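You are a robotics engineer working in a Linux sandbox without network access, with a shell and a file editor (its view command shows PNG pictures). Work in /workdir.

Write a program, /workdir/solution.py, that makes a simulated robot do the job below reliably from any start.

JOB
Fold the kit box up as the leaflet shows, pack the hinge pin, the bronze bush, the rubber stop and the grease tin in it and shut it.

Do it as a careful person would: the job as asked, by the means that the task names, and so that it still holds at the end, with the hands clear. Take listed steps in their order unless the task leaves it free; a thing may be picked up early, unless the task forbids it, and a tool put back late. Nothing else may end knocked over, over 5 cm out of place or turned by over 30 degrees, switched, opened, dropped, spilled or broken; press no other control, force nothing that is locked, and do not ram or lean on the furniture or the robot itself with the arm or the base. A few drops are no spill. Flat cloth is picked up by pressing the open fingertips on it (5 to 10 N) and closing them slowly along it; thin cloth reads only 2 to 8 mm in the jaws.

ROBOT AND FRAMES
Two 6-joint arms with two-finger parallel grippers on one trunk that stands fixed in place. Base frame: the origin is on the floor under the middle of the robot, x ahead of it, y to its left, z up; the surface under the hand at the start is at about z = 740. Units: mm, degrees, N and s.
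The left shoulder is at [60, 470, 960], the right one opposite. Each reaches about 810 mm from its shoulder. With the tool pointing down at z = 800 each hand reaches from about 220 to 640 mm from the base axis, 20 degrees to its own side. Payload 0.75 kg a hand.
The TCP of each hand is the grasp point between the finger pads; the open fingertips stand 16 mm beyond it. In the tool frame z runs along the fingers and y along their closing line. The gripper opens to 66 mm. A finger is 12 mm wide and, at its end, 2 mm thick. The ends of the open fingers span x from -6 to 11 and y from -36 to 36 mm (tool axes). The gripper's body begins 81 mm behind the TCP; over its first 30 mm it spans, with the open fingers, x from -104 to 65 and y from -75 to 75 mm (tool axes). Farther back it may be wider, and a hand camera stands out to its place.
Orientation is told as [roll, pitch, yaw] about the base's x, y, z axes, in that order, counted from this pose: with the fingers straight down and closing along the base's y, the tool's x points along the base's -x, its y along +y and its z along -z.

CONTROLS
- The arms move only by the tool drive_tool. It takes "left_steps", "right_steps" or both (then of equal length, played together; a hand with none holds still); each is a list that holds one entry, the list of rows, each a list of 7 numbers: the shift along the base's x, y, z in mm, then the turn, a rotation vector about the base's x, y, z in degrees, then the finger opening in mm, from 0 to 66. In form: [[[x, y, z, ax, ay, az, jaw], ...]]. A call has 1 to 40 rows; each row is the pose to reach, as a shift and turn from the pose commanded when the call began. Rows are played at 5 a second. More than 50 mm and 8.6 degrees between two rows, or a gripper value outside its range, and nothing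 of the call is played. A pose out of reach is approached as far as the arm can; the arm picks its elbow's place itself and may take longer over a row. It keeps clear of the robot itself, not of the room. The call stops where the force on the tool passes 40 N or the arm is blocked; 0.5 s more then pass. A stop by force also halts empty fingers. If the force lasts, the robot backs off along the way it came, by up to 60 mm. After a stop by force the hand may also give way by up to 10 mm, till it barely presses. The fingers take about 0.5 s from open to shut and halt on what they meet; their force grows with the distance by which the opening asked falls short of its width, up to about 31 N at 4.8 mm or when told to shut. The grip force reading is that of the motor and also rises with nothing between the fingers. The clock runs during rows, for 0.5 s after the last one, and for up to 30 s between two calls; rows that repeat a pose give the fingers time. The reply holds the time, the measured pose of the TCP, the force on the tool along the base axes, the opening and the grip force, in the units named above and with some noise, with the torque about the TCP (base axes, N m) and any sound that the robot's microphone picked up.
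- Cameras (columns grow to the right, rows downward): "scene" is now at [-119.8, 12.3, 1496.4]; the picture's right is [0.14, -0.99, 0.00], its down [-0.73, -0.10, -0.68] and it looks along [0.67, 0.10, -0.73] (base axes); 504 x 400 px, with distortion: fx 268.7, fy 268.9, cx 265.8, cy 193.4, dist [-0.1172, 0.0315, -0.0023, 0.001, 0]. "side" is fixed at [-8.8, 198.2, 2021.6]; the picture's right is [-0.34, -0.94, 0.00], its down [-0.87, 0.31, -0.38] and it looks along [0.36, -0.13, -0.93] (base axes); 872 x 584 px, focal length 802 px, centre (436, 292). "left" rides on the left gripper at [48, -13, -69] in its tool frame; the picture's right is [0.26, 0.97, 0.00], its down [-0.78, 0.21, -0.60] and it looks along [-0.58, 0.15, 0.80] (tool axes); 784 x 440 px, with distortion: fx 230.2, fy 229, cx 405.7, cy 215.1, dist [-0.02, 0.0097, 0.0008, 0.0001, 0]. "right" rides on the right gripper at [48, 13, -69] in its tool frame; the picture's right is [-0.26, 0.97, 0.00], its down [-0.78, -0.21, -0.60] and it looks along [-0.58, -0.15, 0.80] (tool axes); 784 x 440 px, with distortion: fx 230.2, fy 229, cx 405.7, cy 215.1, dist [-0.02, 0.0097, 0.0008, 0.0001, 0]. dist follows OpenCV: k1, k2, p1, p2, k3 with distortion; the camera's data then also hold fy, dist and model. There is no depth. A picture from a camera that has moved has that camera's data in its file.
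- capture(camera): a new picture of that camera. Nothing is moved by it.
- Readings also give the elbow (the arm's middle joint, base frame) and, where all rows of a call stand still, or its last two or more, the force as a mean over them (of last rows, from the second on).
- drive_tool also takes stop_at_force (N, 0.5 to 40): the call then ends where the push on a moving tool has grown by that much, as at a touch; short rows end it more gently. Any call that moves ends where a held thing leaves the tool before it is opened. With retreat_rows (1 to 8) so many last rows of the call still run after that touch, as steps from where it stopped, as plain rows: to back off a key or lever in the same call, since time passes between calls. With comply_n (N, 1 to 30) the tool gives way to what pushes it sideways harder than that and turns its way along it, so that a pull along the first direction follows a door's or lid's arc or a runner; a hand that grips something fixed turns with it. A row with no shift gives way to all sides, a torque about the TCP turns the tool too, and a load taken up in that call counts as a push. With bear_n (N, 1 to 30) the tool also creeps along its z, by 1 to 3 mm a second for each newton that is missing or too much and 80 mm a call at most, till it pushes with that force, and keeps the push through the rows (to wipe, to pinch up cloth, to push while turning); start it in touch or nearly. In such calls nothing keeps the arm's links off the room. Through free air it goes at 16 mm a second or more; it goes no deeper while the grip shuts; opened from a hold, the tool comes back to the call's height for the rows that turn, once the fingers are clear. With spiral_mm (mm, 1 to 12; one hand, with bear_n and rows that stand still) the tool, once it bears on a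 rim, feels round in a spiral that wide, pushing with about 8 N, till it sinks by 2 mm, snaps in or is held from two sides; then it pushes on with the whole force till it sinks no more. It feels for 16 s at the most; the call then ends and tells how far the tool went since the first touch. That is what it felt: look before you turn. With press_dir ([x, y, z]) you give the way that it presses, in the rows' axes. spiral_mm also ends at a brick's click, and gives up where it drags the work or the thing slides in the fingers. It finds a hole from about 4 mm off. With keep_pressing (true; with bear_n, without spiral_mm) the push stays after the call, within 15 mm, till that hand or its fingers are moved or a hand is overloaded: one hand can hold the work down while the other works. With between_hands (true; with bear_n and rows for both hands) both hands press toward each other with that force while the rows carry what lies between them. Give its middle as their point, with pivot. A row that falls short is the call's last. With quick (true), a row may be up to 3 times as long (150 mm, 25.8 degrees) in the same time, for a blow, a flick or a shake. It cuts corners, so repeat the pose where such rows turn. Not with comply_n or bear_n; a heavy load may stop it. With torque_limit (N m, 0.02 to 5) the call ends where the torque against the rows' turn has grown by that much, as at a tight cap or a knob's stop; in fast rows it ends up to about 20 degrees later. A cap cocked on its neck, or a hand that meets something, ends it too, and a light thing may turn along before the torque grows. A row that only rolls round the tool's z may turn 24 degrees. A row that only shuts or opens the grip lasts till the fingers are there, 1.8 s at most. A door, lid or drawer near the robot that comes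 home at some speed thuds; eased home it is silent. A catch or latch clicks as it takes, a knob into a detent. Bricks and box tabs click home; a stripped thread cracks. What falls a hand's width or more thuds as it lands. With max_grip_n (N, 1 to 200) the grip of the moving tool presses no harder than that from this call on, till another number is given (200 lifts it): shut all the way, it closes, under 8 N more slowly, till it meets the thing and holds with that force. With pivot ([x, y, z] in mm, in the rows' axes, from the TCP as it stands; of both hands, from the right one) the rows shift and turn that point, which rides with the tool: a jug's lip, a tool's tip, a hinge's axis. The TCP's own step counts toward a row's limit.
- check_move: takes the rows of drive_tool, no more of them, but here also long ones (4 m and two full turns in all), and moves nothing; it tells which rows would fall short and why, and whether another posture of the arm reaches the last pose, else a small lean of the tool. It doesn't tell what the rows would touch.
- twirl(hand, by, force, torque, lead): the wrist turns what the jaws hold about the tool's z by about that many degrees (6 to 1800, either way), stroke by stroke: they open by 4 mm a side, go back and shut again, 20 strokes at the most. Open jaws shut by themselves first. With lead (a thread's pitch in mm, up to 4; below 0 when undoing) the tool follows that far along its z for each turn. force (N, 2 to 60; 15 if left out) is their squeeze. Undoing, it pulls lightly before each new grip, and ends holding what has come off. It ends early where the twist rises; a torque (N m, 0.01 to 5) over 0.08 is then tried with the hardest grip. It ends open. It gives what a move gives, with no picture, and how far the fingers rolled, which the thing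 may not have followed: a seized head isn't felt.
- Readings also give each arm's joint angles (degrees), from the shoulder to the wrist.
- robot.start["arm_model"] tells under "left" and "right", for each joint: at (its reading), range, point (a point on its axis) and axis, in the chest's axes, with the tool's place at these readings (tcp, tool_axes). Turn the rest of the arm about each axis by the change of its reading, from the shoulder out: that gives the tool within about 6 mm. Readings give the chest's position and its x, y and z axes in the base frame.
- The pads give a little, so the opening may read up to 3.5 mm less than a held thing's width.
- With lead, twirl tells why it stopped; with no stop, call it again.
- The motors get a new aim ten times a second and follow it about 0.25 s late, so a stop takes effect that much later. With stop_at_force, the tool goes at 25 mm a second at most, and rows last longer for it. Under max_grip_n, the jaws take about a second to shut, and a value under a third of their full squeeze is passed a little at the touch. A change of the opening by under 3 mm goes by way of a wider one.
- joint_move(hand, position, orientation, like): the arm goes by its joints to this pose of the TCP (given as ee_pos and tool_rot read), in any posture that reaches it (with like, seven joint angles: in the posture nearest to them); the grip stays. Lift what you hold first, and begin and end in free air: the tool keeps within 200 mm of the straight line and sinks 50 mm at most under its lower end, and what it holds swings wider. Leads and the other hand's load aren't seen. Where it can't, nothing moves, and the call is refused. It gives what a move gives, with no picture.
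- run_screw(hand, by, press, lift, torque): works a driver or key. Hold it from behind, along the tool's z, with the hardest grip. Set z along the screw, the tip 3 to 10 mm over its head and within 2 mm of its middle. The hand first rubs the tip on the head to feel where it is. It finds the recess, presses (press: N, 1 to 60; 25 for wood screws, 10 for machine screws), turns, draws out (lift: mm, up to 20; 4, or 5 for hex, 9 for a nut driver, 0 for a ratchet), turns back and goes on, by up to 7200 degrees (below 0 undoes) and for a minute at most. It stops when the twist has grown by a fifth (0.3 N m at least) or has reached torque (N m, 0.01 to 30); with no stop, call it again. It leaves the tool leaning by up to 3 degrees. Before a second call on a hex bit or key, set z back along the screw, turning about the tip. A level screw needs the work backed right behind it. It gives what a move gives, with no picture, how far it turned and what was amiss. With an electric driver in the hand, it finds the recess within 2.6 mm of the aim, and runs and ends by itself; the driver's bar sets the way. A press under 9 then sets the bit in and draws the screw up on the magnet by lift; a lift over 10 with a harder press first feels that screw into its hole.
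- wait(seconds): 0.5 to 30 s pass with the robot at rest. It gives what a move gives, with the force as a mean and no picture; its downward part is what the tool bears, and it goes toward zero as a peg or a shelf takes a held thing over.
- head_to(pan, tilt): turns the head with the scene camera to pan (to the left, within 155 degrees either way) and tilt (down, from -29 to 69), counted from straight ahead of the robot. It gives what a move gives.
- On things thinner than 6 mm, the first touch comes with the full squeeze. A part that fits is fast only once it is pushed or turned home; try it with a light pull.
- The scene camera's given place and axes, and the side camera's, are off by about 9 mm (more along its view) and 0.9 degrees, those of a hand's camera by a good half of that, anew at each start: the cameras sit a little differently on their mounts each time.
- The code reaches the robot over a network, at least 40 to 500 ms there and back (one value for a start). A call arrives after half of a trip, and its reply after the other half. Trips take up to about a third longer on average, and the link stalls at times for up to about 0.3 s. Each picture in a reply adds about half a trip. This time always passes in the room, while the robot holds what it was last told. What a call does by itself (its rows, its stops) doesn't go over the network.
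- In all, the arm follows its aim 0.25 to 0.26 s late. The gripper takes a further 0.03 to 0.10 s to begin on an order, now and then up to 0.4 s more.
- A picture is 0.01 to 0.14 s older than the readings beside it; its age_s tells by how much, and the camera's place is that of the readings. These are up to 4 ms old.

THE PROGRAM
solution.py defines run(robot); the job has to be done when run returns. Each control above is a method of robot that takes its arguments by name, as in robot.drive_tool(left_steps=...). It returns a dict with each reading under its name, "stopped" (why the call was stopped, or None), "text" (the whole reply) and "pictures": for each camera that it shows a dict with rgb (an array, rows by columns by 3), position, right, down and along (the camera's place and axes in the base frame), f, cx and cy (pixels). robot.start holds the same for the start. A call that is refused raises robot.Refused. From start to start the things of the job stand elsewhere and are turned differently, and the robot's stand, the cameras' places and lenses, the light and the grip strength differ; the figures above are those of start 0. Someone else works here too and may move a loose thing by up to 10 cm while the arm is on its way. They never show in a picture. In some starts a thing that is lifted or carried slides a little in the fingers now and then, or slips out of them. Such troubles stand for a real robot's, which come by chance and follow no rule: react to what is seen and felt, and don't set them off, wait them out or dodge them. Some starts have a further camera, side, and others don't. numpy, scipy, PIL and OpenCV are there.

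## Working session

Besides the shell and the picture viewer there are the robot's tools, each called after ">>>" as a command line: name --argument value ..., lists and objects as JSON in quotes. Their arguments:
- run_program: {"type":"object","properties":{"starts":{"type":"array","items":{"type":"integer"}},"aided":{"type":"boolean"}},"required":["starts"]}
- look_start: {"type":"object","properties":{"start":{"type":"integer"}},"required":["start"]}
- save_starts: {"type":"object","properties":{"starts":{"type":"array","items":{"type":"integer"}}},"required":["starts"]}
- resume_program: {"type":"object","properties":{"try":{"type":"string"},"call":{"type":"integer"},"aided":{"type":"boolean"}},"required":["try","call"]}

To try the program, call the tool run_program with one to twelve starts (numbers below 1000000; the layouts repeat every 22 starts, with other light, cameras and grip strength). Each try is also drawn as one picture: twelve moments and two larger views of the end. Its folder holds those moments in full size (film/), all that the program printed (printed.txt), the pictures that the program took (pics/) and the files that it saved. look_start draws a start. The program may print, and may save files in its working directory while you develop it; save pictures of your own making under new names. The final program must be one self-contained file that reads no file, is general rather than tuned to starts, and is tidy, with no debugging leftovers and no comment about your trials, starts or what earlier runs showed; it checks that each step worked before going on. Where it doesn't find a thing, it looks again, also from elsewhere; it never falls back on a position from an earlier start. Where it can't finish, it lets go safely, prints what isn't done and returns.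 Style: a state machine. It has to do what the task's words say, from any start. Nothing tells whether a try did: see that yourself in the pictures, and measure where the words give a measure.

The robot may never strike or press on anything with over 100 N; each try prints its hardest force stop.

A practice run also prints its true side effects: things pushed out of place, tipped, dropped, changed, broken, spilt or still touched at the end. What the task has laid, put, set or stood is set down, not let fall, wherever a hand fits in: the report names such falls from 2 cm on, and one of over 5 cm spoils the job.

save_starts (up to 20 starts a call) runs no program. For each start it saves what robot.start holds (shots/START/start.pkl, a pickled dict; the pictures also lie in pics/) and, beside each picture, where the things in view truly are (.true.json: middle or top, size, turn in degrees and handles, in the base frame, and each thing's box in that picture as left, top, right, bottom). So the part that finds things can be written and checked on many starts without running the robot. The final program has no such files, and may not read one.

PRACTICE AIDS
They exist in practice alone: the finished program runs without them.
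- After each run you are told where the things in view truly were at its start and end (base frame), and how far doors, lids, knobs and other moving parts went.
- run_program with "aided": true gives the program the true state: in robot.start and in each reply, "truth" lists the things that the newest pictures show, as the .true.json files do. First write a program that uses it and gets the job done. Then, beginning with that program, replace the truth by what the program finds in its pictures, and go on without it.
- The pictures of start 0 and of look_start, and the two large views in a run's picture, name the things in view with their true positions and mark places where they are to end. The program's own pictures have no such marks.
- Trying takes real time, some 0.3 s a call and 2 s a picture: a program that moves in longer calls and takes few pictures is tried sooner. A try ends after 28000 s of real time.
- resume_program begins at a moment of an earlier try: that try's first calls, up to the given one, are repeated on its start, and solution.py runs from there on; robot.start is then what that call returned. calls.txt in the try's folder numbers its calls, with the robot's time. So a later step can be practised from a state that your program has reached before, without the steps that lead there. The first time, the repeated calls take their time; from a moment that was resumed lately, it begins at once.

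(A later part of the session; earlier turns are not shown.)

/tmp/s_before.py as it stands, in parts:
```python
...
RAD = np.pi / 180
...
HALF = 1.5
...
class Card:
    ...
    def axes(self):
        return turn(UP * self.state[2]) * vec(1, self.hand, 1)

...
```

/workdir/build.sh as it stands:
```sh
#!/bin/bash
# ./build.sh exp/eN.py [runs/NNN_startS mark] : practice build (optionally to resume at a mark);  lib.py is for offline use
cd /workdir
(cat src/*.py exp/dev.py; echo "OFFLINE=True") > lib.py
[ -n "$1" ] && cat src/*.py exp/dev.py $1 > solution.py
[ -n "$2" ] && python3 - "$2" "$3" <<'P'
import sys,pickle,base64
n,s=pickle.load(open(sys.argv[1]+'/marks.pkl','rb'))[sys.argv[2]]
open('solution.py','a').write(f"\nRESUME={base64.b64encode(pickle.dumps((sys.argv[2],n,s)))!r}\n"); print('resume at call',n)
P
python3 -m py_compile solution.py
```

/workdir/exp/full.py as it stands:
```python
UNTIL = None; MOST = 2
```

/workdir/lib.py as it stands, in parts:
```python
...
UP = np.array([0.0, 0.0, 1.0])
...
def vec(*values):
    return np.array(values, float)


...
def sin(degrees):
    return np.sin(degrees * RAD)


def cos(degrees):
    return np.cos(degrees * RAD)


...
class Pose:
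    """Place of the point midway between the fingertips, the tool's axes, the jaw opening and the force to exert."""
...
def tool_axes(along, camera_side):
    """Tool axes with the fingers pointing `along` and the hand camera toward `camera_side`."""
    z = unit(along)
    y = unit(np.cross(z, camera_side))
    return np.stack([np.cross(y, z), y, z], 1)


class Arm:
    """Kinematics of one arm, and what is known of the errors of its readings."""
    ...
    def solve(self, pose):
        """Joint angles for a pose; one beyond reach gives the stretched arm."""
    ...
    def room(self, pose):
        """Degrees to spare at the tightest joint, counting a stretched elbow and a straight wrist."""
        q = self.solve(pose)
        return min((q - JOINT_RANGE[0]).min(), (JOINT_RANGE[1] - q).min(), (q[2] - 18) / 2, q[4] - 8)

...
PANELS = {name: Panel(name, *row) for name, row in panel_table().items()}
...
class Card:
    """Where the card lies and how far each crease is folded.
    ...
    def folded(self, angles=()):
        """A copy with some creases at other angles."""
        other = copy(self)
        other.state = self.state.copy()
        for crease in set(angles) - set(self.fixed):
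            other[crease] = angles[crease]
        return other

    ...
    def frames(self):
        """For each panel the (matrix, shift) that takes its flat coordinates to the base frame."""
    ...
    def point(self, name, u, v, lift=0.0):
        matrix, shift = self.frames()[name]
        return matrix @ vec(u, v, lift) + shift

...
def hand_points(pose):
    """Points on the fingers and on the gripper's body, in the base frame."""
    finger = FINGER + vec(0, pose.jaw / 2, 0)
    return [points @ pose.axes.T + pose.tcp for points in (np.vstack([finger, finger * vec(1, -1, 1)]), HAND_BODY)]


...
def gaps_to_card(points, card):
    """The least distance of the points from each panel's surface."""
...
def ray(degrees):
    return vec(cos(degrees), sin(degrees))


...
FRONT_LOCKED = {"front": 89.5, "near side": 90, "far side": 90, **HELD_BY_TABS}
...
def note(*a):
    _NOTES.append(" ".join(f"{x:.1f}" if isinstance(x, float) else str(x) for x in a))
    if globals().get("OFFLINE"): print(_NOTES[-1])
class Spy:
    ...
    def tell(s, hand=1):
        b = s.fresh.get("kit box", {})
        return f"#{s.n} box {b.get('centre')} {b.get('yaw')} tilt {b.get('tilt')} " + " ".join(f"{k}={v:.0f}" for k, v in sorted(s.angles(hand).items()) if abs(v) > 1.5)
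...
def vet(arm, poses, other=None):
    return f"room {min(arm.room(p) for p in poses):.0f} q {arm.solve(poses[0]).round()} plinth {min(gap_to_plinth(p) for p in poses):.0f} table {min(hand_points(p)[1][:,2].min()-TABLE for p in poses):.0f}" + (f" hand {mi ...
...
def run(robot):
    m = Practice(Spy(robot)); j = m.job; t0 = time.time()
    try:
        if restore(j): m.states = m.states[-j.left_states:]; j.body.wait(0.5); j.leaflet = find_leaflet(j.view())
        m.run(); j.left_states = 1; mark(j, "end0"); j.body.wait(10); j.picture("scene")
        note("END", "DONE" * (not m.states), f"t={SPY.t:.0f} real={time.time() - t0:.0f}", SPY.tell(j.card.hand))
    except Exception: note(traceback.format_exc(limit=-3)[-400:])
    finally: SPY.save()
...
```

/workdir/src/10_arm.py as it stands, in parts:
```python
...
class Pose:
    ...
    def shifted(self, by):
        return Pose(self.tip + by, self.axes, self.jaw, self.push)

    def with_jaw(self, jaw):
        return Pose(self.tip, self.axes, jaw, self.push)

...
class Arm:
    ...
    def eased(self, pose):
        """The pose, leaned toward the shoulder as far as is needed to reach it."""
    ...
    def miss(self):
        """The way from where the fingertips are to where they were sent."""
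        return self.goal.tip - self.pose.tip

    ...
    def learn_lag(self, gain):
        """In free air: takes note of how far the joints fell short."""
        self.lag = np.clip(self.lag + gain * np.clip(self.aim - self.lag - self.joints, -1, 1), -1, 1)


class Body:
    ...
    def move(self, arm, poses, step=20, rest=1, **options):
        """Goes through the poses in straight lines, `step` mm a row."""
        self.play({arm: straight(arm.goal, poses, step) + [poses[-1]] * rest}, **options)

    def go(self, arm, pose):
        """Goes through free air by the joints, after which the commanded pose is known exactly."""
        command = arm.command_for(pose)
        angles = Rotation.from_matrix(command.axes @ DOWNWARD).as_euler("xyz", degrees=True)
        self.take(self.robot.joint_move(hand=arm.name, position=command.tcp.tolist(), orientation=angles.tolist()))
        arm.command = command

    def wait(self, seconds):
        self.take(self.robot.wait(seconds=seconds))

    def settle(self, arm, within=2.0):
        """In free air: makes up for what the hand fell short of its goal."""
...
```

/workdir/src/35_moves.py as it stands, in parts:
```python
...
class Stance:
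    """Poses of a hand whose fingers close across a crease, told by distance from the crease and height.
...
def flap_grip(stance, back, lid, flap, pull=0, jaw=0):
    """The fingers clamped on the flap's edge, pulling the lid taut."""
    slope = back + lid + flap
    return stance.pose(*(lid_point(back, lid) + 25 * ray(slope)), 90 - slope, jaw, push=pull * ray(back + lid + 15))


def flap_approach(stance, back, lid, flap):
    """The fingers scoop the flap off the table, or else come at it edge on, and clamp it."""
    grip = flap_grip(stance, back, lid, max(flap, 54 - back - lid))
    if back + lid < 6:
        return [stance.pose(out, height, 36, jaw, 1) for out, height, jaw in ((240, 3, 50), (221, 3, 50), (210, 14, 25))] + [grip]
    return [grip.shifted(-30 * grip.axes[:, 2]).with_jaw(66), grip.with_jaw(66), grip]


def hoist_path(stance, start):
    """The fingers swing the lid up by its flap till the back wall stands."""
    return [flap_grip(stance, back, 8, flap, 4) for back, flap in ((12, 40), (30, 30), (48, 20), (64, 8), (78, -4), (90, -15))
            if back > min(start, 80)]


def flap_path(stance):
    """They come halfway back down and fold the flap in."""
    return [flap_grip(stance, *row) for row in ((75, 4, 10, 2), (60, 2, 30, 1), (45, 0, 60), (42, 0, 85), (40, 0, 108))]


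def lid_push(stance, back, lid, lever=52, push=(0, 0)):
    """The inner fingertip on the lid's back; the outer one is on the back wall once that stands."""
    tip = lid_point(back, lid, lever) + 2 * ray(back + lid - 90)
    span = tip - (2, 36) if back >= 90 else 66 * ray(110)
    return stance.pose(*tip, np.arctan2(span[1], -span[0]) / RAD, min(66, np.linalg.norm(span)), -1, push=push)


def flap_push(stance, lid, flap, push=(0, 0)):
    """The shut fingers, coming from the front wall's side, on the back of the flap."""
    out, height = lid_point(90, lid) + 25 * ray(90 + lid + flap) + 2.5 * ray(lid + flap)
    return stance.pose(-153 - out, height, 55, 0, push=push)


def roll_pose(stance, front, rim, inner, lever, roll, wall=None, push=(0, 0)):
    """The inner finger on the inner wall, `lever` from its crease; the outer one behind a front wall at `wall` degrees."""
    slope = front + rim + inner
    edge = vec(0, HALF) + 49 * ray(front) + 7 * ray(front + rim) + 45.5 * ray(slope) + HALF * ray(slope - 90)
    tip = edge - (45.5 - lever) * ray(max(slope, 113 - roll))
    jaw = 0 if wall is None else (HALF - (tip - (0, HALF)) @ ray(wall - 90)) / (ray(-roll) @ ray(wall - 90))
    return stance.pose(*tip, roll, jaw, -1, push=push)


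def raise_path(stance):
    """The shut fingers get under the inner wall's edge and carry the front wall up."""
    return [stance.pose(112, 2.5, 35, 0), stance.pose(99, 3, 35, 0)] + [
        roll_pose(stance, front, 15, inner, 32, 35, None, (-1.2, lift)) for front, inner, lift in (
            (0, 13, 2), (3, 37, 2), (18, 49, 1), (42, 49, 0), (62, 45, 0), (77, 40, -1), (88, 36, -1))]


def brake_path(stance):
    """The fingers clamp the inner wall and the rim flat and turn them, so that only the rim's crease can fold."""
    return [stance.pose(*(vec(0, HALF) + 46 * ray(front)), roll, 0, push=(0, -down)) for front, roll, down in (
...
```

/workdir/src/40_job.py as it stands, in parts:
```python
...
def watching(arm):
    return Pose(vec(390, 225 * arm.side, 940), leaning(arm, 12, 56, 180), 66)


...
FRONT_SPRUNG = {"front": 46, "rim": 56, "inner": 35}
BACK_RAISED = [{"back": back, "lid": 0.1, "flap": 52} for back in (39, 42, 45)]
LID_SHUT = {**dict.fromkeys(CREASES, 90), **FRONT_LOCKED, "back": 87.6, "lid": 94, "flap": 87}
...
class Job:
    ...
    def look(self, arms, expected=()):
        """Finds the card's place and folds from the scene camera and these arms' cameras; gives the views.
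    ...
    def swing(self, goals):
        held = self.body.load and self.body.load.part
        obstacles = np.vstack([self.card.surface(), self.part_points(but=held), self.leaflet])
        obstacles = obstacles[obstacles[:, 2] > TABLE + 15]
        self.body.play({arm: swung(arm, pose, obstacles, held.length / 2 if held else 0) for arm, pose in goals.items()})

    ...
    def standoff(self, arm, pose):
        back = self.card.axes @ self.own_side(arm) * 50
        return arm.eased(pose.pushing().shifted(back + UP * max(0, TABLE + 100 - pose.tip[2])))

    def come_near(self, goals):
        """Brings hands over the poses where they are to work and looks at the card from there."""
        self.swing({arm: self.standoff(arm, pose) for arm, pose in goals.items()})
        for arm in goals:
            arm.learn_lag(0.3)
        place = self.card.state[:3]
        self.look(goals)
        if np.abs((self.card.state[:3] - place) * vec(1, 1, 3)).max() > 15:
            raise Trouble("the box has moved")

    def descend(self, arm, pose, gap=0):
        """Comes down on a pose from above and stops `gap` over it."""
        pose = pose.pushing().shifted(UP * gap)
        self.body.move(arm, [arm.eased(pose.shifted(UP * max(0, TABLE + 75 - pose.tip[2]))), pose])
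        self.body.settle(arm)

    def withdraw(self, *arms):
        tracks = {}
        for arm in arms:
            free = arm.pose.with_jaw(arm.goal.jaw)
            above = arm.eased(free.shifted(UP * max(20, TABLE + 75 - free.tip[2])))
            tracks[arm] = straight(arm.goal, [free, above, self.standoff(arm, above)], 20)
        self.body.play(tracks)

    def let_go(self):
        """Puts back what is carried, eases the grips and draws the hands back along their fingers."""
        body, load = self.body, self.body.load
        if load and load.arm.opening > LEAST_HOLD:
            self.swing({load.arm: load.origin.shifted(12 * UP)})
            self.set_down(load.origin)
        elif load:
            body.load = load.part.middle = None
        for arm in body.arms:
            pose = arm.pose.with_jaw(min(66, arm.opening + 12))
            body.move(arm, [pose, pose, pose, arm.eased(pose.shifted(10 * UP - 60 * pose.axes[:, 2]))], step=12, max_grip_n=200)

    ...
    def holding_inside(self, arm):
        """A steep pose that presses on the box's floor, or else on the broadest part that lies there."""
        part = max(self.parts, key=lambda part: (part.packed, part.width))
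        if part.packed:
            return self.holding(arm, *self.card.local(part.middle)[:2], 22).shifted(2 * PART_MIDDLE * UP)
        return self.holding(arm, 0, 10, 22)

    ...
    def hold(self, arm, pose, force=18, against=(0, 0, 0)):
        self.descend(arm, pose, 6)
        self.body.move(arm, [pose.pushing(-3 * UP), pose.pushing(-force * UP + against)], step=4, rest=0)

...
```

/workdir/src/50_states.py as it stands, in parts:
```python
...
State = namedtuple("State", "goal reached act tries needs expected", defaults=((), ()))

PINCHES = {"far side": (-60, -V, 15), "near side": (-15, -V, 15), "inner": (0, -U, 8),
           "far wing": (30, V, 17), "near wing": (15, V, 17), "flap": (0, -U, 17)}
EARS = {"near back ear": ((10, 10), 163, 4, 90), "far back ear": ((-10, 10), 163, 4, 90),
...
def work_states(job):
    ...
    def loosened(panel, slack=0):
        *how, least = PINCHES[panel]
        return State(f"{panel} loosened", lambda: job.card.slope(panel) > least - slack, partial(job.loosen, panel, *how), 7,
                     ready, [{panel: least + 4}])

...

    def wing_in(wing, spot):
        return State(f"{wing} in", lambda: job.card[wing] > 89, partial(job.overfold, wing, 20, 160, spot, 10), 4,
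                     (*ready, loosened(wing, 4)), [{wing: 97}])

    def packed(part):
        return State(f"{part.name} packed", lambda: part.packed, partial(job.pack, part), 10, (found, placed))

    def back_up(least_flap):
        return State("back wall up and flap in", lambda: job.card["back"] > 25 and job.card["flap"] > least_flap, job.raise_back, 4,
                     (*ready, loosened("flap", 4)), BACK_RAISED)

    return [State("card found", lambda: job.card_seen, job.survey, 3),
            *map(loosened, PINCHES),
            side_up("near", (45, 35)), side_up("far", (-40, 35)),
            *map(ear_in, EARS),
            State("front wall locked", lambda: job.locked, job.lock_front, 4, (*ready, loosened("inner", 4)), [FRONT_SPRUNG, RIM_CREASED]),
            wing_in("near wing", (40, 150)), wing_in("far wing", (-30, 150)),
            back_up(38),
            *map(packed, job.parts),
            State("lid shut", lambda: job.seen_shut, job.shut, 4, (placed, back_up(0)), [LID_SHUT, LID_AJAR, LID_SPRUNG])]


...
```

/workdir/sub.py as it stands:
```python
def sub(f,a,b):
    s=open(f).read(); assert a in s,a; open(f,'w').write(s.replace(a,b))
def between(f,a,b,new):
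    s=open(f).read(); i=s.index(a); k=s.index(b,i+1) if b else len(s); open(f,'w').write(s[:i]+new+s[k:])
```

```bash
cd /workdir && sed -n 325,482p src/40_job.py && grep -h "wi\|bawa\|top\|flap\|gripped" runs/056_start22/notes.txt | cut -c1-200 | tail -32
```

```text
        else:
            self.drag()

    # ------------------------------------------------------------ folding

    def loosen(self, panel, along, camera):
        """Pinches a flat panel's edge against a finger that presses beyond its crease, and rolls the hand to lift it."""
        arm, body, start, level = self.arm_for(panel), self.body, PANELS[panel].depth - 62, 3.0
        stance = self.stance(arm, panel, along, camera, lambda s: [s.pose(start, -15, roll, 66, -1) for roll in (level, -36)])

        def pinch(inner, roll, span):
            return stance.pose(inner, 3.5, roll, span, -1, push=(0, np.interp(roll, (-36, -15), (-16, -21))))

        self.come_near({arm: pinch(start, level, 66)})
        self.hold(arm, pinch(start, level, 66), 21)
        t = self.brief(arm, stance)  # DEV
        body.play({arm: [arm.goal.with_jaw(53)] * 4}, max_grip_n=11)
        t += self.brief(arm, stance)  # DEV
        inner, span = stance.place(arm.pose, -1)[0], arm.opening
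        rolls = np.r_[level - 1, 1, 0, -2:-37:-2.6]
        body.play({arm: [pinch(inner, roll, span - roll ** 2 / 260).with_jaw(38 if roll < 1 else 53) for roll in rolls]})
        note("  .", stance.lean, t, arm.opening)  # DEV
        body.move(arm, [arm.pose.with_jaw(arm.opening + 6)], max_grip_n=200)
        self.withdraw(arm)

    def overfold(self, panel, along, angle, spot, dwell):
        """Folds a loosened panel far enough over, and for long enough, that it springs back to upright."""
        arm = self.arm_for(panel)
        helper, angles = self.other(arm), np.r_[24:angle - 5:14.5, angle, angle, angle]

        def poses(stance):
            return [stance.pose(stance.panel.depth + 6, 4, 0, 66, 1)] + fold_path(stance, angles, 0)

        stance = self.stance(arm, panel, along, self.own_side(arm), poses, 20)
        self.come_near({helper: self.holding(helper, *spot), arm: poses(stance)[0]})
        path = poses(stance)
        hold = self.steadying(helper, *spot, path, {panel: angle})
        self.hold(helper, hold, against=1.5 * unit((path[6].tip - hold.tip) * LEVEL))
        SPY.stance = stance  # DEV
        self.descend(arm, path[0])
        self.body.follow(arm, path[1:], most=20)
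        self.body.wait(dwell)
        self.say(f"over {stance.lean}", arm, stance)  # DEV
        self.body.move(arm, fold_path(stance, np.linspace(angle, 0.5 * angle, 6), 0), step=10)
        if "side" in panel:
            self.body.move(arm, [stance.pose(-15, 36, 0, 30, -1), stance.pose(8, 36, 0, 20, -1)], step=8)
        self.withdraw(arm)
        self.withdraw(helper)

    def fold_ear(self, ear, spot, last, dwell):
        arm, poses = self.arm_for(ear), partial(ear_path, first=self.card[ear], last=last)
        helper, camera = self.other(arm), self.own_side(arm)
        stance = self.stance(arm, PANELS[ear].parent, 73 * camera[1], camera, poses, 22)
        self.come_near({arm: poses(stance)[0], helper: self.holding(helper, *spot)})
        path = poses(stance)
        self.hold(helper, self.steadying(helper, *spot, path))
        self.descend(arm, path[0])
        SPY.stance = stance  # DEV
        self.body.follow(arm, path[1:])
        self.body.wait(dwell)
        self.say(f"ear {stance.lean}", arm, stance)  # DEV
        self.body.move(arm, path[:-7:-1], step=10, rest=0)
        self.withdraw(arm)
        self.withdraw(helper)

    def hold_for_front(self):
        """One hand holds the floor down while the other pushes both sides quite upright."""
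        arm, helper, stance = self.front_arm, self.lid_arm, Stance(self.card, "front", 0, -U, 0)
        self.come_near({arm: raise_path(stance)[0], helper: self.holding(helper, 0, 50)})
        self.hold(helper, self.holding(helper, 0, 50), against=self.card.axes @ V * -2)
        SPY.stance = None  # DEV
        for side in (1, -1):
            self.swing({arm: stance.pose(-25, 75, 35, 0, along=128 * side)})
            self.descend(arm, stance.pose(-25, 32, 35, 0, along=128 * side))
            self.body.follow(arm, [stance.pose(-25, 32, 35, 0, along=way * side) for way in (108, 101, 101)])
            self.body.move(arm, [stance.pose(-25, height, 35, 0, along=120 * side) for height in (32, 75)])
        SPY.stance = stance  # DEV
        return stance

    def raise_front(self, stance):
        arm, path = self.front_arm, raise_path(stance)
        self.swing({arm: path[0].shifted(75 * UP)})
        self.descend(arm, path[0])
        self.say("stood", arm, stance)  # DEV
        self.body.follow(arm, path)
        self.body.move(arm, [stance.pose(20, 85, 35, 0), stance.pose(75, 75, 35, 0), stance.pose(80, 110, 35, 66)])
        self.look([arm], [FRONT_RAISED])
        self.say("raised", arm, stance)  # DEV

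    def crease_rim(self, stance):
        arm, path = self.front_arm, brake_path(stance)
        self.body.move(arm, [stance.pose(55, 105, 35, 66), stance.pose(48, 60, 35, 66), path[0].with_jaw(66)])
        self.body.settle(arm)
        self.body.move(arm, path[:1], rest=4)
        self.say("  . shut", arm, stance)  # DEV
        self.body.follow(arm, path[1:], only=UP)
        self.body.wait(5)
        self.say("dwelt", arm, stance)  # DEV
        self.body.move(arm, [path[3].pushing(), path[3].pushing().with_jaw(66)], rest=2)
        self.body.move(arm, [stance.pose(45, 100, 10, 66), stance.pose(80, 110, 35, 66)])
        self.look([arm], [RIM_CREASED])
        self.say("free", arm, stance)  # DEV

    def roll_front(self, stance):
        arm, body, path = self.front_arm, self.body, roll_path(stance)
        out = np.interp(self.card["front"], (30, 45), (70, 46))
        body.move(arm, [stance.pose(out + 8, 90, 10, 66, 1), stance.pose(out, 10, 10, 66, 1), stance.pose(out - 15, 6, 35, 66, 1)])
        body.settle(arm)
        body.heard = ""
        body.follow(arm, path[:4])
        body.follow(arm, path[4:], only=UP)
        self.say("rolled", arm, stance)  # DEV
        path = lock_path(stance)
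        for pose in path + path[2:] * 2:
            if body.heard.count("click") < 2:
                body.follow(arm, [pose])
                body.wait(1)
        if "click" in body.heard:
            self.card.state, self.card.fixed = self.card.folded(FRONT_LOCKED).state, tuple(HELD_BY_TABS)
        self.say("locked", arm, stance)  # DEV
        body.move(arm, [stance.pose(0, 20, 10, 66), stance.pose(15, 75, 20, 66)], rest=2)

    def lock_front(self):
        self.card.fixed = ()
        stance, card = self.hold_for_front(), self.card
        for _ in range(3):
            if card["rim"] + card["inner"] < 55:
                (self.crease_rim if card["front"] > 25 else self.raise_front)(stance)
        if card["rim"] + card["inner"] < 55:
            raise Trouble("the rim is not creased")
        self.roll_front(stance)
        self.withdraw(self.front_arm)
        self.withdraw(self.lid_arm)

    def raise_back(self):
        arm, helper = self.lid_arm, self.front_arm
        stance = Stance(self.card, "back", 0, -U, 22)
        approach = partial(flap_approach, stance, *(self.card[crease] for crease in ("back", "lid", "flap")))
        self.come_near({arm: approach()[0], helper: self.holding_inside(helper)})
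        self.hold(helper, self.holding_inside(helper), 14)
        SPY.stance = stance  # DEV
        self.descend(arm, approach()[0])
        self.body.move(arm, approach()[1:], step=6, rest=3)
        self.say(f"gripped {stance.lean}", arm, stance)  # DEV
        self.body.move(arm, [arm.eased(pose) for pose in hoist_path(stance, self.card["back"])], step=12)
        self.body.wait(10)
        self.say("top", arm, stance)  # DEV
        self.body.move(arm, [arm.eased(pose) for pose in flap_path(stance)], step=12)
        self.say("flap", arm, stance)  # DEV
        self.body.move(arm, [flap_grip(stance, 45, 0, 55), flap_grip(stance, 45, 0, 55, jaw=50)], rest=2)
        self.body.move(arm, [arm.eased(arm.goal.shifted(-40 * arm.goal.axes[:, 2]))])
        self.swing({arm: watching(arm)})
        self.withdraw(helper)

    # ------------------------------------------------------------ carrying parts

    def clearance(self, arm, pose, things):
        """The room, in mm, that a hand coming down on a pose leaves to the card, other things and the arm's limits."""
== bowire0@70 415,-56,-2 
== fawilo0@137 423,-51,-3 fw=16
== fawilo1@154 422,-51,-1 fw=25
== newilo0@172 424,-52,-1 nw=24
== fllo0@188 426,-53,-1 flap=24
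  . !451: stopped in row 2 (right hand): the held thing left the tool
  . !454: stopped in row 2 (right hand): the held thing left the tool
over 20 [-95.  13.  -2.] j66 m[-1.  2.  0.] #500 box 419,-37,1 fw=25 flap=24 nw=162
== newiin0@478 426,-36,1 nw=97
== fawiin0@509 427,-36,1 fw=99
gripped 22 [202.  25.  -1.] j2 m[-1.  4. -3.] #554 box 419,-38,1 flap=48 lid=2
top [-17. 212.   0.] j2 m[ 0. -1.  5.] #556 box 417,-35,1 back=91 flap=-13
flap [126. 140.   2.] j2 m[ 2. -0. -2.] #557 box 417,-36,1 back=40 flap=104
== bawaup0@542 423,-35,1 back=42 flap=51
TROUBLE injected stop@top [ 20.2 176.6 195.9]
PART 68 rubber stop 0.57 None [431.0, 157.0, 754.0]
== pafo1@627 424,-35,1 flap=54
gripped 22 [199.  39.  -1.] j2 m[-1.  5. -3.] #704 box 415,-38,2 back=8 flap=50 lid=-1
top [-17. 209.   1.] j2 m[ 1. -1.  8.] #706 box 412,-35,2 back=91 fw=99 flap=-14 lid=8
flap [127. 140.   1.] j2 m[ 1. -2. -3.] #707 box 412,-35,2 back=41 flap=105 lid=2
== bawaup1@696 419,-33,2 back=43 lid=2 flap=51
lowered [-49.  75.  -2.] j61 m[-1.  1. -3.] #736 box 413,-33,2 back=91 flap=52 lid=64
bent [-16.  78.  -2.] j0 m[-2.  1.  1.] #742 box 413,-33,2 back=89 flap=108 lid=68
tucked [-8. 55. -2.] j0 m[-2.  2. -0.] #743 box 413,-33,2 fbe=93 flap=96 lid=79 nbe=94
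pressed [-24.  50.   1.] j0 m[1. 1. 3.] #750 box 411,-39,2 flap=87 lid=93
SEE 86 [-1.2  2.5  0. ] [(258, 1), (139, 0), (51, 0), (102, 0)] near wing:90/97 far wing:90/99
== lish0@717 418,-37,2 back=87 lid=95 flap=87 ns=86 nbe=90 nw=90 fbe=90 fw=90
END DONE t=1465 real=1908 #761 box 411,-39,2 back=88 fbe=90 ffe=90 fw=99 flap=86 front=90 inner=99 lid=94 nbe=92 nfe=90 ns=91 nw=97 rim=80
```

```bash
cd /workdir && ./build.sh && cat > exp/w1.py <<'E'
import sys; sys.path.insert(0,'/workdir')
from lib import *
def wing_pose(card, wing, point, angle, skew, jaw, along=35):
    panel, (axes, shift) = PANELS[wing], card.frames()["lid"]
    edgeward = panel.way * cos(angle) + UP * sin(angle)
    tip = panel.crease + panel.way * point[0] + UP * point[1] + V * along
    return Pose(axes @ tip + shift, tool_axes(axes @ (-V * cos(skew) - edgeward * sin(skew)), axes @ edgeward), jaw)
def fake(name):
    a=Arm.__new__(Arm); a.name=name; a.side=1 if name=='left' else -1; a.shoulder=vec(60,470*a.side,960); return a
def mk(x,y,yaw,hand,back=42,**k):
    c=Card(x,y*hand,yaw*hand,hand).folded({**FRONT_LOCKED,'near back ear':95,'far back ear':95,'back':back,'flap':5}); return c
if __name__=='__main__':
  arm=fake('left')
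  for wing in('near wing','far wing'):
    for place in ((412,-54,-1.5),(432,-54,-7),(392,-30,4),(432,-78,4),(392,-78,-7)):
        print(wing,place)
        for skew in (0,12,25,35):
            out=[]
            for a in (-25,0,45,90,135,150):
                c=mk(*place,1).folded({wing:max(a,0)})
                p=wing_pose(c,wing,27*ray(a),a,skew,3); f,b=hand_points(p); g=gaps_to_card(f,c); gb=gaps_to_card(b,c)
                out.append(f"{arm.room(p):4.0f}" + (f" lid{g['lid']:3.0f} fl{g['flap']:3.0f} b{min(gb.values()):3.0f}" if a>130 and place[0]==412 else ""))
            print('  skew',skew,' |'.join(out), arm.solve(wing_pose(c,wing,27*ray(0),0,skew,3)).round(), arm.solve(wing_pose(c,wing,27*ray(135),135,skew,3)).round())
E
python3 exp/w1.py
```

```text
near wing (412, -54, -1.5)
  skew 0   32 |  31 |  31 |  32 |  33 lid -1 fl -1 b 19 |  34 lid -1 fl -1 b  6 [ 34.  14. 131.  85.  39. -40.] [ 32.  17. 122.  77.  41. 104.]
  skew 12   30 |  21 |  16 |  28 |  41 lid  0 fl -1 b 13 |  40 lid -1 fl -1 b 13 [ 40.  10. 138. 113.  29. -62.] [ 33.  20. 112.  54.  49. 125.]
  skew 25   25 |  14 |   4 |  34 |  36 lid  6 fl -1 b  4 |  28 lid -1 fl -1 b  3 [  48.    9.  144.  161.   27. -100.] [ 34.  25. 100.  39.  62. 139.]
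  skew 35    6 |   8 |  10 |  42 |  29 lid 11 fl  5 b  2 |  23 lid  1 fl -1 b  2 [  57.   11.  147. -167.   35. -123.] [ 36.  30.  90.  32.  73. 146.]
near wing (432, -54, -7)
  skew 0   39 |  39 |  39 |  40 |  41 |  42 [ 28.  20. 121.  73.  47. -36.] [ 27.  23. 112.  67.  49. 107.]
  skew 12   35 |  27 |  25 |  37 |  42 |  39 [ 31.  15. 130.  93.  35. -52.] [ 29.  26. 101.  49.  58. 124.]
  skew 25   38 |  21 |  11 |  40 |  35 |  29 [ 37.  13. 138. 131.  29. -84.] [ 31.  31.  88.  36.  70. 136.]
  skew 35   27 |  10 |   7 |  40 |  30 |  24 [  44.   13.  143.  165.   33. -110.] [ 33.  37.  77.  29.  81. 142.]
near wing (392, -30, 4)
  skew 0   27 |  26 |  25 |  26 |  27 |  28 [ 38.   8. 142. 100.  34. -48.] [ 35.  10. 134.  88.  35.  97.]
  skew 12   28 |  18 |   8 |  21 |  34 |  37 [ 47.   5. 148. 136.  26. -76.] [ 34.  12. 124.  61.  42. 123.]
  skew 25    5 |   3 |   1 |  28 |  35 |  30 [  59.    5.  151. -172.   29. -115.] [ 35.  17. 113.  43.  54. 140.]
  skew 35    3 |  27 |  14 |  37 |  28 |  24 [  69.    9.  151. -145.   40. -131.] [ 36.  22. 104.  35.  65. 147.]
near wing (432, -78, 4)
  skew 0   25 |  24 |  24 |  25 |  26 |  27 [ 41.  16. 129.  93.  32. -38.] [ 37.  18. 120.  82.  34. 107.]
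  skew 12   24 |  14 |   9 |  23 |  35 |  34 [ 47.  13. 135. 129.  22. -67.] [ 37.  21. 110.  56.  43. 132.]
  skew 25    7 |   1 |   5 |  32 |  29 |  22 [  57.   13.  139. -174.   24. -114.] [ 37.  26.  97.  41.  58. 146.]
  skew 35    1 |  25 |  16 |  36 |  22 |  17 [  64.   15.  139. -146.   33. -134.] [ 38.  32.  87.  34.  70. 153.]
near wing (392, -78, -7)
  skew 0   34 |  34 |  34 |  35 |  36 |  37 [ 35.  17. 126.  79.  42. -38.] [ 33.  20. 117.  72.  44. 106.]
  skew 12   31 |  23 |  19 |  32 |  44 |  39 [ 40.  13. 135. 104.  31. -57.] [ 35.  23. 107.  52.  53. 125.]
  skew 25   34 |  19 |   6 |  36 |  37 |  28 [ 47.  11. 141. 148.  27. -93.] [ 36.  28.  94.  38.  65. 138.]
  skew 35   15 |  -3 |   8 |  41 |  30 |  23 [  55.   12.  144. -178.   33. -118.] [ 38.  33.  84.  31.  77. 145.]
far wing (412, -54, -1.5)
  skew 0    5 |   8 |  30 |  33 |  35 lid -1 fl -1 b 19 |  35 lid -1 fl -1 b  6 [ 20.  42.  79.  57.  57. 167.] [23. 35. 89. 60. 53. 29.]
  skew 12    7 |   1 |  23 |  30 |  32 lid  0 fl -1 b 13 |  29 lid -1 fl -1 b 13 [ 19.  51.  62.  52.  74. 174.] [27. 30. 94. 51. 40. 39.]
  skew 25    8 |  -1 |  11 |  26 |  21 lid  6 fl -1 b  4 |  12 lid -1 fl -1 b  3 [  19.   66.   34.   51.   96. -176.] [33. 26. 97. 31. 29. 61.]
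  skew 35  -13 |  -8 |  -3 |  22 |  17 lid 11 fl  5 b  2 |   2 lid  1 fl -1 b  2 [  19.   78.   11.   54.  112. -167.] [38. 25. 98.  4. 25. 89.]
far wing (432, -54, -7)
  skew 0   11 |   2 |  19 |  23 |  26 |  26 [ 20.  53.  57.  52.  67. 173.] [22. 44. 72. 54. 62. 34.]
  skew 12    4 |  -0 |   9 |  21 |  31 |  33 [  19.   70.   25.   49.   90. -175.] [25. 38. 79. 46. 49. 40.]
  skew 25  -10 |  -7 |  -3 |  16 |  29 |  21 [  19.   77.   11.   51.  107. -170.] [30. 33. 85. 32. 37. 55.]
  skew 35  -12 |  -8 |  -3 |  11 |  23 |   9 [  20.   78.   11.   53.  116. -170.] [35. 31. 87. 12. 31. 74.]
far wing (392, -30, 4)
  skew 0   -4 |  17 |  40 |  40 |  38 |  38 [ 19.  32.  98.  64.  50. 158.] [ 22.  26. 106.  67.  46.  22.]
  skew 12   -2 |   9 |  34 |  39 |  25 |  22 [ 17.  39.  85.  56.  65. 166.] [ 27.  21. 109.  58.  33.  34.]
  skew 25    0 |   3 |  26 |  35 |  13 |   5 [ 16.  48.  69.  52.  82. 172.] [ 34.  18. 111.  31.  21.  65.]
  skew 35    3 |  -3 |  19 |  31 |  12 |  -2 [ 16.  58.  53.  51.  96. 178.] [ 40.  18. 110.  -6.  20. 104.]
far wing (432, -78, 4)
  skew 0    7 |   6 |  31 |  33 |  35 |  36 [ 22.  41.  82.  60.  51. 169.] [26. 35. 90. 62. 47. 33.]
  skew 12    8 |  -1 |  24 |  30 |  27 |  23 [ 21.  49.  66.  54.  68. 176.] [30. 30. 94. 50. 35. 47.]
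  skew 25   11 |  -0 |  12 |  25 |  18 |   8 [  20.   62.   42.   52.   88. -175.] [36. 28. 95. 22. 26. 76.]
  skew 35   -1 |  -8 |  -3 |  20 |  19 |   4 [  20.   78.   11.   55.  107. -163.] [ 41.  27.  94.  -6.  27. 105.]
far wing (392, -78, -7)
  skew 0    8 |   5 |  25 |  28 |  31 |  31 [ 24.  47.  70.  55.  61. 170.] [26. 39. 81. 57. 57. 32.]
  skew 12   11 |  -3 |  17 |  26 |  35 |  33 [ 23.  57.  49.  50.  80. 178.] [30. 34. 87. 49. 44. 40.]
  skew 25   -4 |  -7 |  -3 |  21 |  24 |  16 [  22.   77.   11.   52.  104. -168.] [36. 30. 91. 31. 32. 59.]
  skew 35  -12 |  -8 |  -3 |  17 |  20 |   5 [  23.   78.   11.   54.  113. -168.] [40. 28. 92.  7. 28. 83.]
```

```bash
cd /workdir && python3 - <<'E'
from sub import *
between('src/35_moves.py','def flap_path(stance):','def lid_push(','''def flap_path(stance):
    """They fold the flap in, with the lid half raised."""
    return [flap_grip(stance, back, 0, flap) for back, flap in ((45, 60), (42, 85), (40, 108))]


def wing_pose(card, wing, point, angle, skew, jaw):
    """The fingers reach down the raised lid to a `point` outward of and over a wing's crease.

    They close across a wing folded by `angle`, and come `skew` degrees from the side of its free edge."""
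    panel, (axes, shift) = PANELS[wing], card.frames()["lid"]
    tip, edgeward = (panel.way * outward + UP * over for outward, over in (point, ray(angle)))
    along = -V * cos(skew) - edgeward * sin(skew)
    return Pose(axes @ (panel.crease + 38 * V + tip) + shift, tool_axes(axes @ along, axes @ edgeward * -panel.way[0]), jaw)


def wing_turn_path(card, wing):
    """The fingers clamp a wing and turn it as far as they have room over the lid; then the way back."""
    def clamp(angle, jaw=0):
        return wing_pose(card, wing, 28 * ray(angle), angle, np.interp(angle, (40, 125), (5, 30)), jaw)

    first = card[wing]
    return [clamp(first, 50), *map(clamp, np.linspace(first, 135, 12))], [clamp(115), clamp(95), clamp(75), clamp(75, 30)]


def wing_squeeze_path(card, wing):
    """One finger behind the lid and one on the wing's free edge roll the wing over and squeeze it; then the way back."""
    def squeeze(fold, lever, behind, jaw=0):
        front, back = lever * ray(fold) + HALF * ray(fold - 90), vec(-behind, -3)
        return wing_pose(card, wing, (front + back) / 2, -np.arctan2(*(front - back)) / RAD, 10, jaw)

    first = card[wing]
    rolling = [squeeze(fold, 41, 12) for fold in np.linspace(first, 120, 7)]
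    return [squeeze(first, 41, 12, 66), *rolling, squeeze(140, 33, 18), squeeze(165, 28, 25)], [squeeze(115, 38, 15, 66)]


''')
between('src/40_job.py','    def raise_back(self):','    # ------------------------------------------------------------ carrying parts','''    def grip_flap(self):
        """One hand holds the box down and the other takes the lid by its flap."""
        arm, helper = self.lid_arm, self.front_arm
        stance = Stance(self.card, "back", 0, -U, 22)
        approach = partial(flap_approach, stance, *(self.card[crease] for crease in ("back", "lid", "flap")))
        self.come_near({arm: approach()[0], helper: self.holding_inside(helper)})
        self.hold(helper, self.holding_inside(helper), 14)
        self.descend(arm, approach()[0])
        self.body.move(arm, approach()[1:], step=6, rest=3)
        self.say(f"gripped {stance.lean}", arm, stance)  # DEV
        return stance

    def leave_lid(self, way):
        """The open fingers draw back along themselves by `way`, and the other hand lets go of the box."""
        arm = self.lid_arm
        self.body.move(arm, [arm.eased(arm.goal.backed(way))])
        self.swing({arm: watching(arm)})
        self.withdraw(self.front_arm)

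    def raise_back(self):
        arm, stance = self.lid_arm, self.grip_flap()
        self.body.move(arm, [arm.eased(pose) for pose in hoist_path(stance, self.card["back"])], step=12)
        self.body.wait(10)
        self.say("top", arm, stance)  # DEV
        self.body.move(arm, [arm.eased(pose) for pose in lowering_path(stance)], step=12, rest=2)
        self.leave_lid(40)

    def fold_wing(self, wing, path, grip, dwell):
        arm, helper = self.lid_arm, self.front_arm
        self.swing({arm: arm.eased(path(self.card, wing)[0][0].backed(95)), helper: self.standoff(helper, self.holding_inside(helper))})
        self.look_closely([arm, helper])
        self.hold(helper, self.holding_inside(helper))
        (first, *there), back = path(self.card, wing)
        self.body.move(arm, [arm.eased(first.backed(85)), first], step=12)
        self.body.settle(arm)
        note("  . open", vet(arm, there), arm.miss(), SPY.tell(self.card.hand, True))  # DEV
        self.body.move(arm, there[:1], rest=5, max_grip_n=grip)
        for pose in there if SPY.traced else ():  # DEV
            self.body.move(arm, [pose], step=6); note(f"  . j{arm.opening:.0f}", arm.miss(), SPY.tell(self.card.hand, True))  # DEV
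        if SPY.traced: there = there[-1:]  # DEV
        self.body.move(arm, there, step=6)
        self.body.wait(dwell)
        note(f"wing j{arm.opening:.0f}", arm.miss(), SPY.tell(self.card.hand, True))  # DEV
        self.body.move(arm, back, step=6, rest=2, max_grip_n=200)
        self.leave_lid(85)

    def fold_flap(self):
        arm, stance = self.lid_arm, self.grip_flap()
        self.body.move(arm, [arm.eased(pose) for pose in flap_path(stance)], step=6)
        self.say("flap", arm, stance)  # DEV
        self.body.move(arm, [flap_grip(stance, 45, 0, 55), flap_grip(stance, 45, 0, 55, jaw=50)], rest=2)
        self.leave_lid(40)

''')
sub('src/35_moves.py','def flap_path(stance):','''def lowering_path(stance):
    """They follow it back down to where it rests, and let go."""
    return [flap_grip(stance, *row) for row in ((75, 4, -10, 2), (60, 2, 0, 1), (46, 0, 8), (46, 0, 8, 0, 50))]


def flap_path(stance):''')
sub('src/10_arm.py','''    def with_jaw(self, jaw):''','''    def backed(self, way):
        return self.shifted(-way * self.axes[:, 2])

    def with_jaw(self, jaw):''')
sub('src/35_moves.py','grip.shifted(-30 * grip.axes[:, 2])','grip.backed(30)')
sub('src/40_job.py','pose.shifted(10 * UP - 60 * pose.axes[:, 2])','pose.backed(60).shifted(10 * UP)')
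sub('src/40_job.py','''        for arm in goals:
            arm.learn_lag(0.3)
        place = self.card.state[:3]
        self.look(goals)
''','''        self.look_closely(goals)

    def look_closely(self, arms):
        for arm in arms:
            arm.learn_lag(0.3)
        place = self.card.state[:3]
        self.look(arms)
''')
sub('src/50_states.py''',''', "inner": (0, -U, 8),
           "far wing": (30, V, 17), "near wing": (15, V, 17), "flap": (0, -U, 17)}''',''', "inner": (0, -U, 8), "flap": (0, -U, 17)}''')
between('src/50_states.py','    def wing_in(wing, spot):','    def packed(part):','''    back_up = State("back wall up", lambda: job.card["back"] > 25, job.raise_back, 4, (*ready, loosened("flap", 4)), BACK_RAISED)

    def wing_in(wing):
        turned = State(f"{wing} turned up", lambda: job.card[wing] > 62, partial(job.fold_wing, wing, wing_turn_path, 200, 10), 4,
                       (), [{wing: 76}])
        return State(f"{wing} in", lambda: job.card[wing] > 89, partial(job.fold_wing, wing, wing_squeeze_path, 15, 0.5), 4,
                     (found, placed, back_up, turned), [{wing: 97}])

''')
between('src/50_states.py','    def back_up(least_flap):','    return [State("card found"','')
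sub('src/50_states.py','''            wing_in("near wing", (40, 150)), wing_in("far wing", (-30, 150)),
            back_up(38),
''','''            back_up, wing_in("near wing"), wing_in("far wing"),
            State("flap in", lambda: job.card["flap"] > 38, job.fold_flap, 4, (found, placed, back_up), [{"flap": 52}]),
''')
sub('src/50_states.py','(placed, back_up(0))','(placed, back_up)')
sub('src/40_job.py','BACK_RAISED = [{"back": back, "lid": 0.1, "flap": 52} for back in (39, 42, 45)]','BACK_RAISED = [{"back": back, "lid": 0.1, "flap": 5} for back in (40, 43, 46)]')
E
(cat exp/full.py | sed 's/m.states = m.states\[-j.left_states:\]/m.states = m.states[-9:]/'; echo 'UNTIL="hipipa"; Spy.traced=("x",)') > exp/w2.py
./build.sh exp/w2.py runs/056_start23 newiin0; grep -h "^==" runs/056_start23/notes.txt | tail -14 | cut -c1-100
```

```text
resume at call 566
== fawilo1@212 426,40,0 fw=18
== newilo0@233 431,44,-0 nw=23
== fllo0@250 434,44,0 flap=21
== bowire2@266 417,49,1 
== nesiup0@287 416,48,1 ns=84 nfe=-40 nbe=-39
== fasiup0@319 416,49,1 fs=82 ffe=-17 fbe=-15
== nebaea0@349 417,48,1 nbe=98
== fabaea0@377 417,48,1 fbe=96
== nefrea0@409 416,48,1 nfe=88 fs=79 fw=16
== fafrea0@441 416,47,1 ffe=86
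== frwalo0@471 419,46,-0 front=88 rim=81 inner=98 ns=92 fs=91 ffe=90
== newiin0@566 414,48,1 nw=95
== fawiin0@601 414,48,1 fw=99
== bawaup0@632 411,46,0 back=41 lid=4 flap=51
```

>>> resume_program --try "056_start23" --call 566 --aided true

```text
start 23: the program ran to its end; ended at 1345 s after 174 calls; force stops 0; side effects: none; picture: runs/060_start23/film.png
truly, at the start (base frame, mm): kit box middle [339.0, 95.0, 741.0], turned -179.0 degrees; hinge pin middle [336.0, -328.0, 750.0], turned -95.0 degrees; kit box inside top [339.0, 93.0, 743.0], turned -179.0 degrees; bronze bush middle [517.0, -478.0, 750.0], turned -160.0 degrees; rubber stop middle [550.0, 382.0, 750.0], turned 63.0 degrees; grease tin middle [422.0, 355.0, 750.0], turned 14.0 degrees; kit box lid middle [341.0, -102.0, 741.0], turned to 0.0 degrees (shut 90.0, open 0.0); kit box lid flap middle [343.0, -194.0, 741.0], turned to 0.0 degrees (shut 90.0, open 0.0); kit box right lid wing middle [236.0, -107.0, 741.0], turned to 0.0 degrees (shut 90.0, open 0.0); kit box back wall middle [340.0, -6.0, 741.0], turned to -0.0 degrees (shut 90.0, open 0.0); kit box left lid wing middle [447.0, -104.0, 741.0], turned to 0.0 degrees (shut 90.0, open 0.0); kit box right back ear middle [224.0, -7.0, 741.0], turned to 0.0 degrees (shut 90.0, open 0.0); kit box left back ear middle [456.0, -4.0, 741.0], turned to 0.0 degrees (shut 90.0, open 0.0); kit box front wall middle [337.0, 196.0, 741.0], turned to -0.0 degrees (shut 90.0, open 0.0); kit box wall top middle [337.0, 224.0, 741.0], turned to -0.0 degrees (shut 90.0, open 0.0); kit box inner wall middle [336.0, 252.0, 741.0], turned to 0.0 degrees (shut 90.0, open 0.0)
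truly, at the end (base frame, mm): kit box middle [413.0, 46.0, 741.0], turned 178.0 degrees; hinge pin middle [336.0, -328.0, 750.0], turned -95.0 degrees; kit box inside top [413.0, 45.0, 743.0], turned 178.0 degrees; bronze bush middle [517.0, -478.0, 750.0], turned -160.0 degrees; rubber stop middle [550.0, 382.0, 750.0], turned 63.0 degrees; grease tin middle [422.0, 355.0, 750.0], turned 14.0 degrees; kit box lid flap middle [406.0, -172.0, 890.0], turned to 53.0 degrees (shut 90.0, open 0.0); kit box lid middle [407.0, -120.0, 822.0], turned to 0.1 degrees (shut 90.0, open 0.0); kit box right lid wing middle [323.0, -107.0, 838.0], turned to 96.0 degrees (shut 90.0, open 0.0); kit box wall top middle [415.0, 120.0, 791.0], turned to 79.9 degrees (shut 90.0, open 0.0); kit box left lid wing middle [494.0, -113.0, 838.0], turned to 92.5 degrees (shut 90.0, open 0.0); kit box front wall middle [415.0, 123.0, 766.0], turned to 89.5 degrees (shut 90.0, open 0.0); kit box right front ear middle [354.0, 122.0, 765.0], turned to 89.6 degrees (shut 90.0, open 0.0); kit box inner wall middle [415.0, 116.0, 768.0], turned to 99.1 degrees (shut 90.0, open 0.0); kit box left front ear middle [478.0, 117.0, 766.0], turned to 89.6 degrees (shut 90.0, open 0.0); kit box right side middle [322.0, 49.0, 766.0], turned to 91.4 degrees (shut 90.0, open 0.0)
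truly, parts that move: kit box lid turns from 90 (shut) to 0 (open) degrees: 0 at the start, -2.4 to 3.8 on the way, 0.1 at the end; kit box lid flap turns from 90 (shut) to 0 (open) degrees: 0 at the start, -12.3 to 105.5 on the way, 53 at the end; kit box right lid wing turns from 90 (shut) to 0 (open) degrees: 0 at the start, 0 to 172 on the way, 96 at the end; kit box back wall turns from 90 (shut) to 0 (open) degrees: -0 at the start, -1 to 90.7 on the way, 41.8 at the end; kit box left lid wing turns from 90 (shut) to 0 (open) degrees: 0 at the start, 0 to 172 on the way, 92.5 at the end; kit box right back ear turns from 90 (shut) to 0 (open) degrees: 0 at the start, -71.1 to 164.9 on the way, 96 at the end; kit box left back ear turns from 90 (shut) to 0 (open) degrees: 0 at the start, -31.1 to 162.6 on the way, 94.7 at the end; kit box front wall turns from 90 (shut) to 0 (open) degrees: -0 at the start, -0.2 to 90.6 on the way, 89.5 at the end
```

```bash
cd /workdir && cut -c1-150 runs/060_start23/notes.txt
```

```text
gripped 22 [201.  26.  -1.] j2 m[-1.  4. -3.] #577 box 420,46,179 fbe=95 ffe=90 fs=90 flap=47 front=90 inner=99 nbe=96 nfe=90 ns=92 rim=80
top [-15. 211.  -1.] j2 m[-1. -3.  6.] #579 box 418,43,179 back=91 flap=-12
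== bawaup0@568 416,45,-0 front=88 rim=81 inner=98 back=42 flap=3 ns=92 nfe=90 nbe=95 nw=23 fs=91 ffe=90 fbe=94 fw=17
  . open room 18 q [ 39.   9. 133.  85.  29. -12.] plinth 48 table 128 [-0.8 -0.1  0.7] #597 box 417,44,179 back=43 nw=22
  . j2 [-0.9 -0.7  0.5] #599 box 417,44,179 
  . j2 [-0.8  0.2  1. ] #600 box 417,44,179 nw=32
  . j2 [-0.2 -0.9  0.6] #601 box 417,44,179 nw=42
  . j2 [ 0.3 -1.6 -0.1] #602 box 417,44,179 nw=51
  . j2 [ 1.  -2.7 -1.3] #603 box 417,44,179 nw=61
  . j2 [ 0.9 -2.   0.1] #604 box 417,44,179 back=41 nw=72
  . j2 [ 1.  -2.7 -0.6] #605 box 417,44,179 nw=82
  . j2 [ 1.3 -3.4 -1.1] #606 box 417,44,179 flap=3 nw=92
  . j2 [ 1.7 -2.9 -0.8] #607 box 417,44,179 nw=103
  . j2 [ 1.8 -2.5 -0.8] #608 box 417,44,179 nw=113
  . j2 [ 2.1 -2.6 -0.8] #609 box 417,44,179 lid=4 nw=124
  . j2 [ 2.4 -1.6 -0.6] #610 box 417,44,179 back=43 flap=-3 nw=134
wing j2 [ 1.4 -2.1 -0.6] #612 box 417,45,179 lid=1
== newitu0@589 416,46,-0 flap=-4 nw=76
  . open room 21 q [ 34.  13. 134. 106.  36. -86.] plinth 68 table 118 [ 0.9 -1.  -1.2] #634 box 417,45,179 nw=76
  . j49 [ 0.4 -0.7 -1.1] #636 box 417,45,179 flap=2
  . j47 [ 1.  -0.  -0.2] #637 box 417,45,179 nw=85
  . j45 [ 1.1 -0.2 -0.7] #638 box 417,45,179 nw=92
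  . j42 [ 1.  -0.5 -1.1] #639 box 417,45,179 nw=100
  . j40 [ 1.3 -0.5 -1. ] #640 box 417,45,179 nw=107
  . j39 [ 1.8 -0.8 -1.2] #641 box 417,45,179 lid=-1 nw=114
  . j38 [ 2.  -1.6 -2.1] #642 box 417,45,179 nw=121
  . j34 [ 0.3 -1.1 -1.8] #643 box 417,45,179 back=40 lid=1 nw=135
  . j9 [-0.8 -0.2 -1. ] #644 box 417,45,179 nw=172
wing j9 [-0.5  0.2 -0.5] #646 box 416,44,179 
== newiin0@622 415,45,-0 back=39 flap=1 nw=96
  . open room 13 q [ 18.  44.  76.  58.  63. -30.] plinth 164 table 110 [ 0.2 -0.4  0.2] #665 box 416,44,179 fw=17
  . j2 [-0.6 -1.2  0.9] #667 box 416,45,179 
  . j2 [-0.6  1.   3.3] #668 box 416,45,179 back=38 fw=26
  . j2 [-0.6  0.7  3.2] #669 box 416,45,179 fw=37
  . j2 [-0.5  0.7  2.6] #670 box 416,45,179 fw=47
  . j2 [ 0.1 -0.1  1.7] #671 box 416,45,179 fw=58
  . j2 [-0.1 -0.9  0.9] #672 box 416,45,179 fw=69
  . j2 [ 0.4 -1.7  0.2] #673 box 416,45,179 fw=80
  . j2 [ 0.4 -2.5 -0.7] #674 box 416,45,179 fw=90
  . j2 [ 0.4 -1.8 -0.6] #675 box 416,45,179 fw=101
  . j2 [ 0.3 -1.9 -0.8] #676 box 416,45,179 fw=112
  . j2 [ 0.  -1.  -0.3] #677 box 416,45,179 back=37 fw=123 lid=4
  . j2 [ 0.3 -0.7 -0.2] #678 box 416,45,179 fw=134
wing j2 [ 1.9 -0.7 -0.5] #680 box 415,45,179 back=38 lid=1
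== fawitu0@656 414,47,-1 fw=79
  . open room 28 q [17. 42. 83. 65. 66.  5.] plinth 241 table 96 [-1.5  0.9  0.3] #697 box 415,46,178 back=40 fw=79
  . j46 [-2.6  0.2 -0.4] #699 box 415,46,178 
  . j44 [-3.1  1.5  1. ] #700 box 415,46,178 back=38 fw=86
  . j43 [-3.1  0.7  0. ] #701 box 415,46,178 fw=93
  . j42 [-3.6  0.5 -0.7] #702 box 415,46,178 fw=99
  . j40 [-3.6  0.8 -0.1] #703 box 414,46,178 fw=106
  . j40 [-3.5  1.1  0.2] #704 box 414,46,178 fw=112
  . j40 [-3.4  2.   0.5] #705 box 414,46,178 fw=119
  . j36 [-2.5  1.6 -0.7] #706 box 414,46,178 fw=131
  . j30 [-0.7  0.5 -2. ] #707 box 414,46,178 fw=140
wing j8 [-1.9  0.9 -1.1] #709 box 414,46,178 fw=172
== fawiin0@690 413,47,-1 back=36 fw=93
gripped 22 [170. 132.   1.] j2 m[1. 0. 2.] #727 box 414,46,178 back=36 flap=18
flap [125. 136.   0.] j2 m[0. 0. 2.] #728 box 413,46,178 back=38 flap=106
== flin0@719 411,47,-1 back=42 flap=51 nbe=99 nw=99 fbe=97
STOP at hipipa0
END  t=1345 real=510 #740 box 413,46,178 ffe=90 fw=92 flap=53 front=90 inner=99 nfe=90 ns=91 nw=96 rim=80
```

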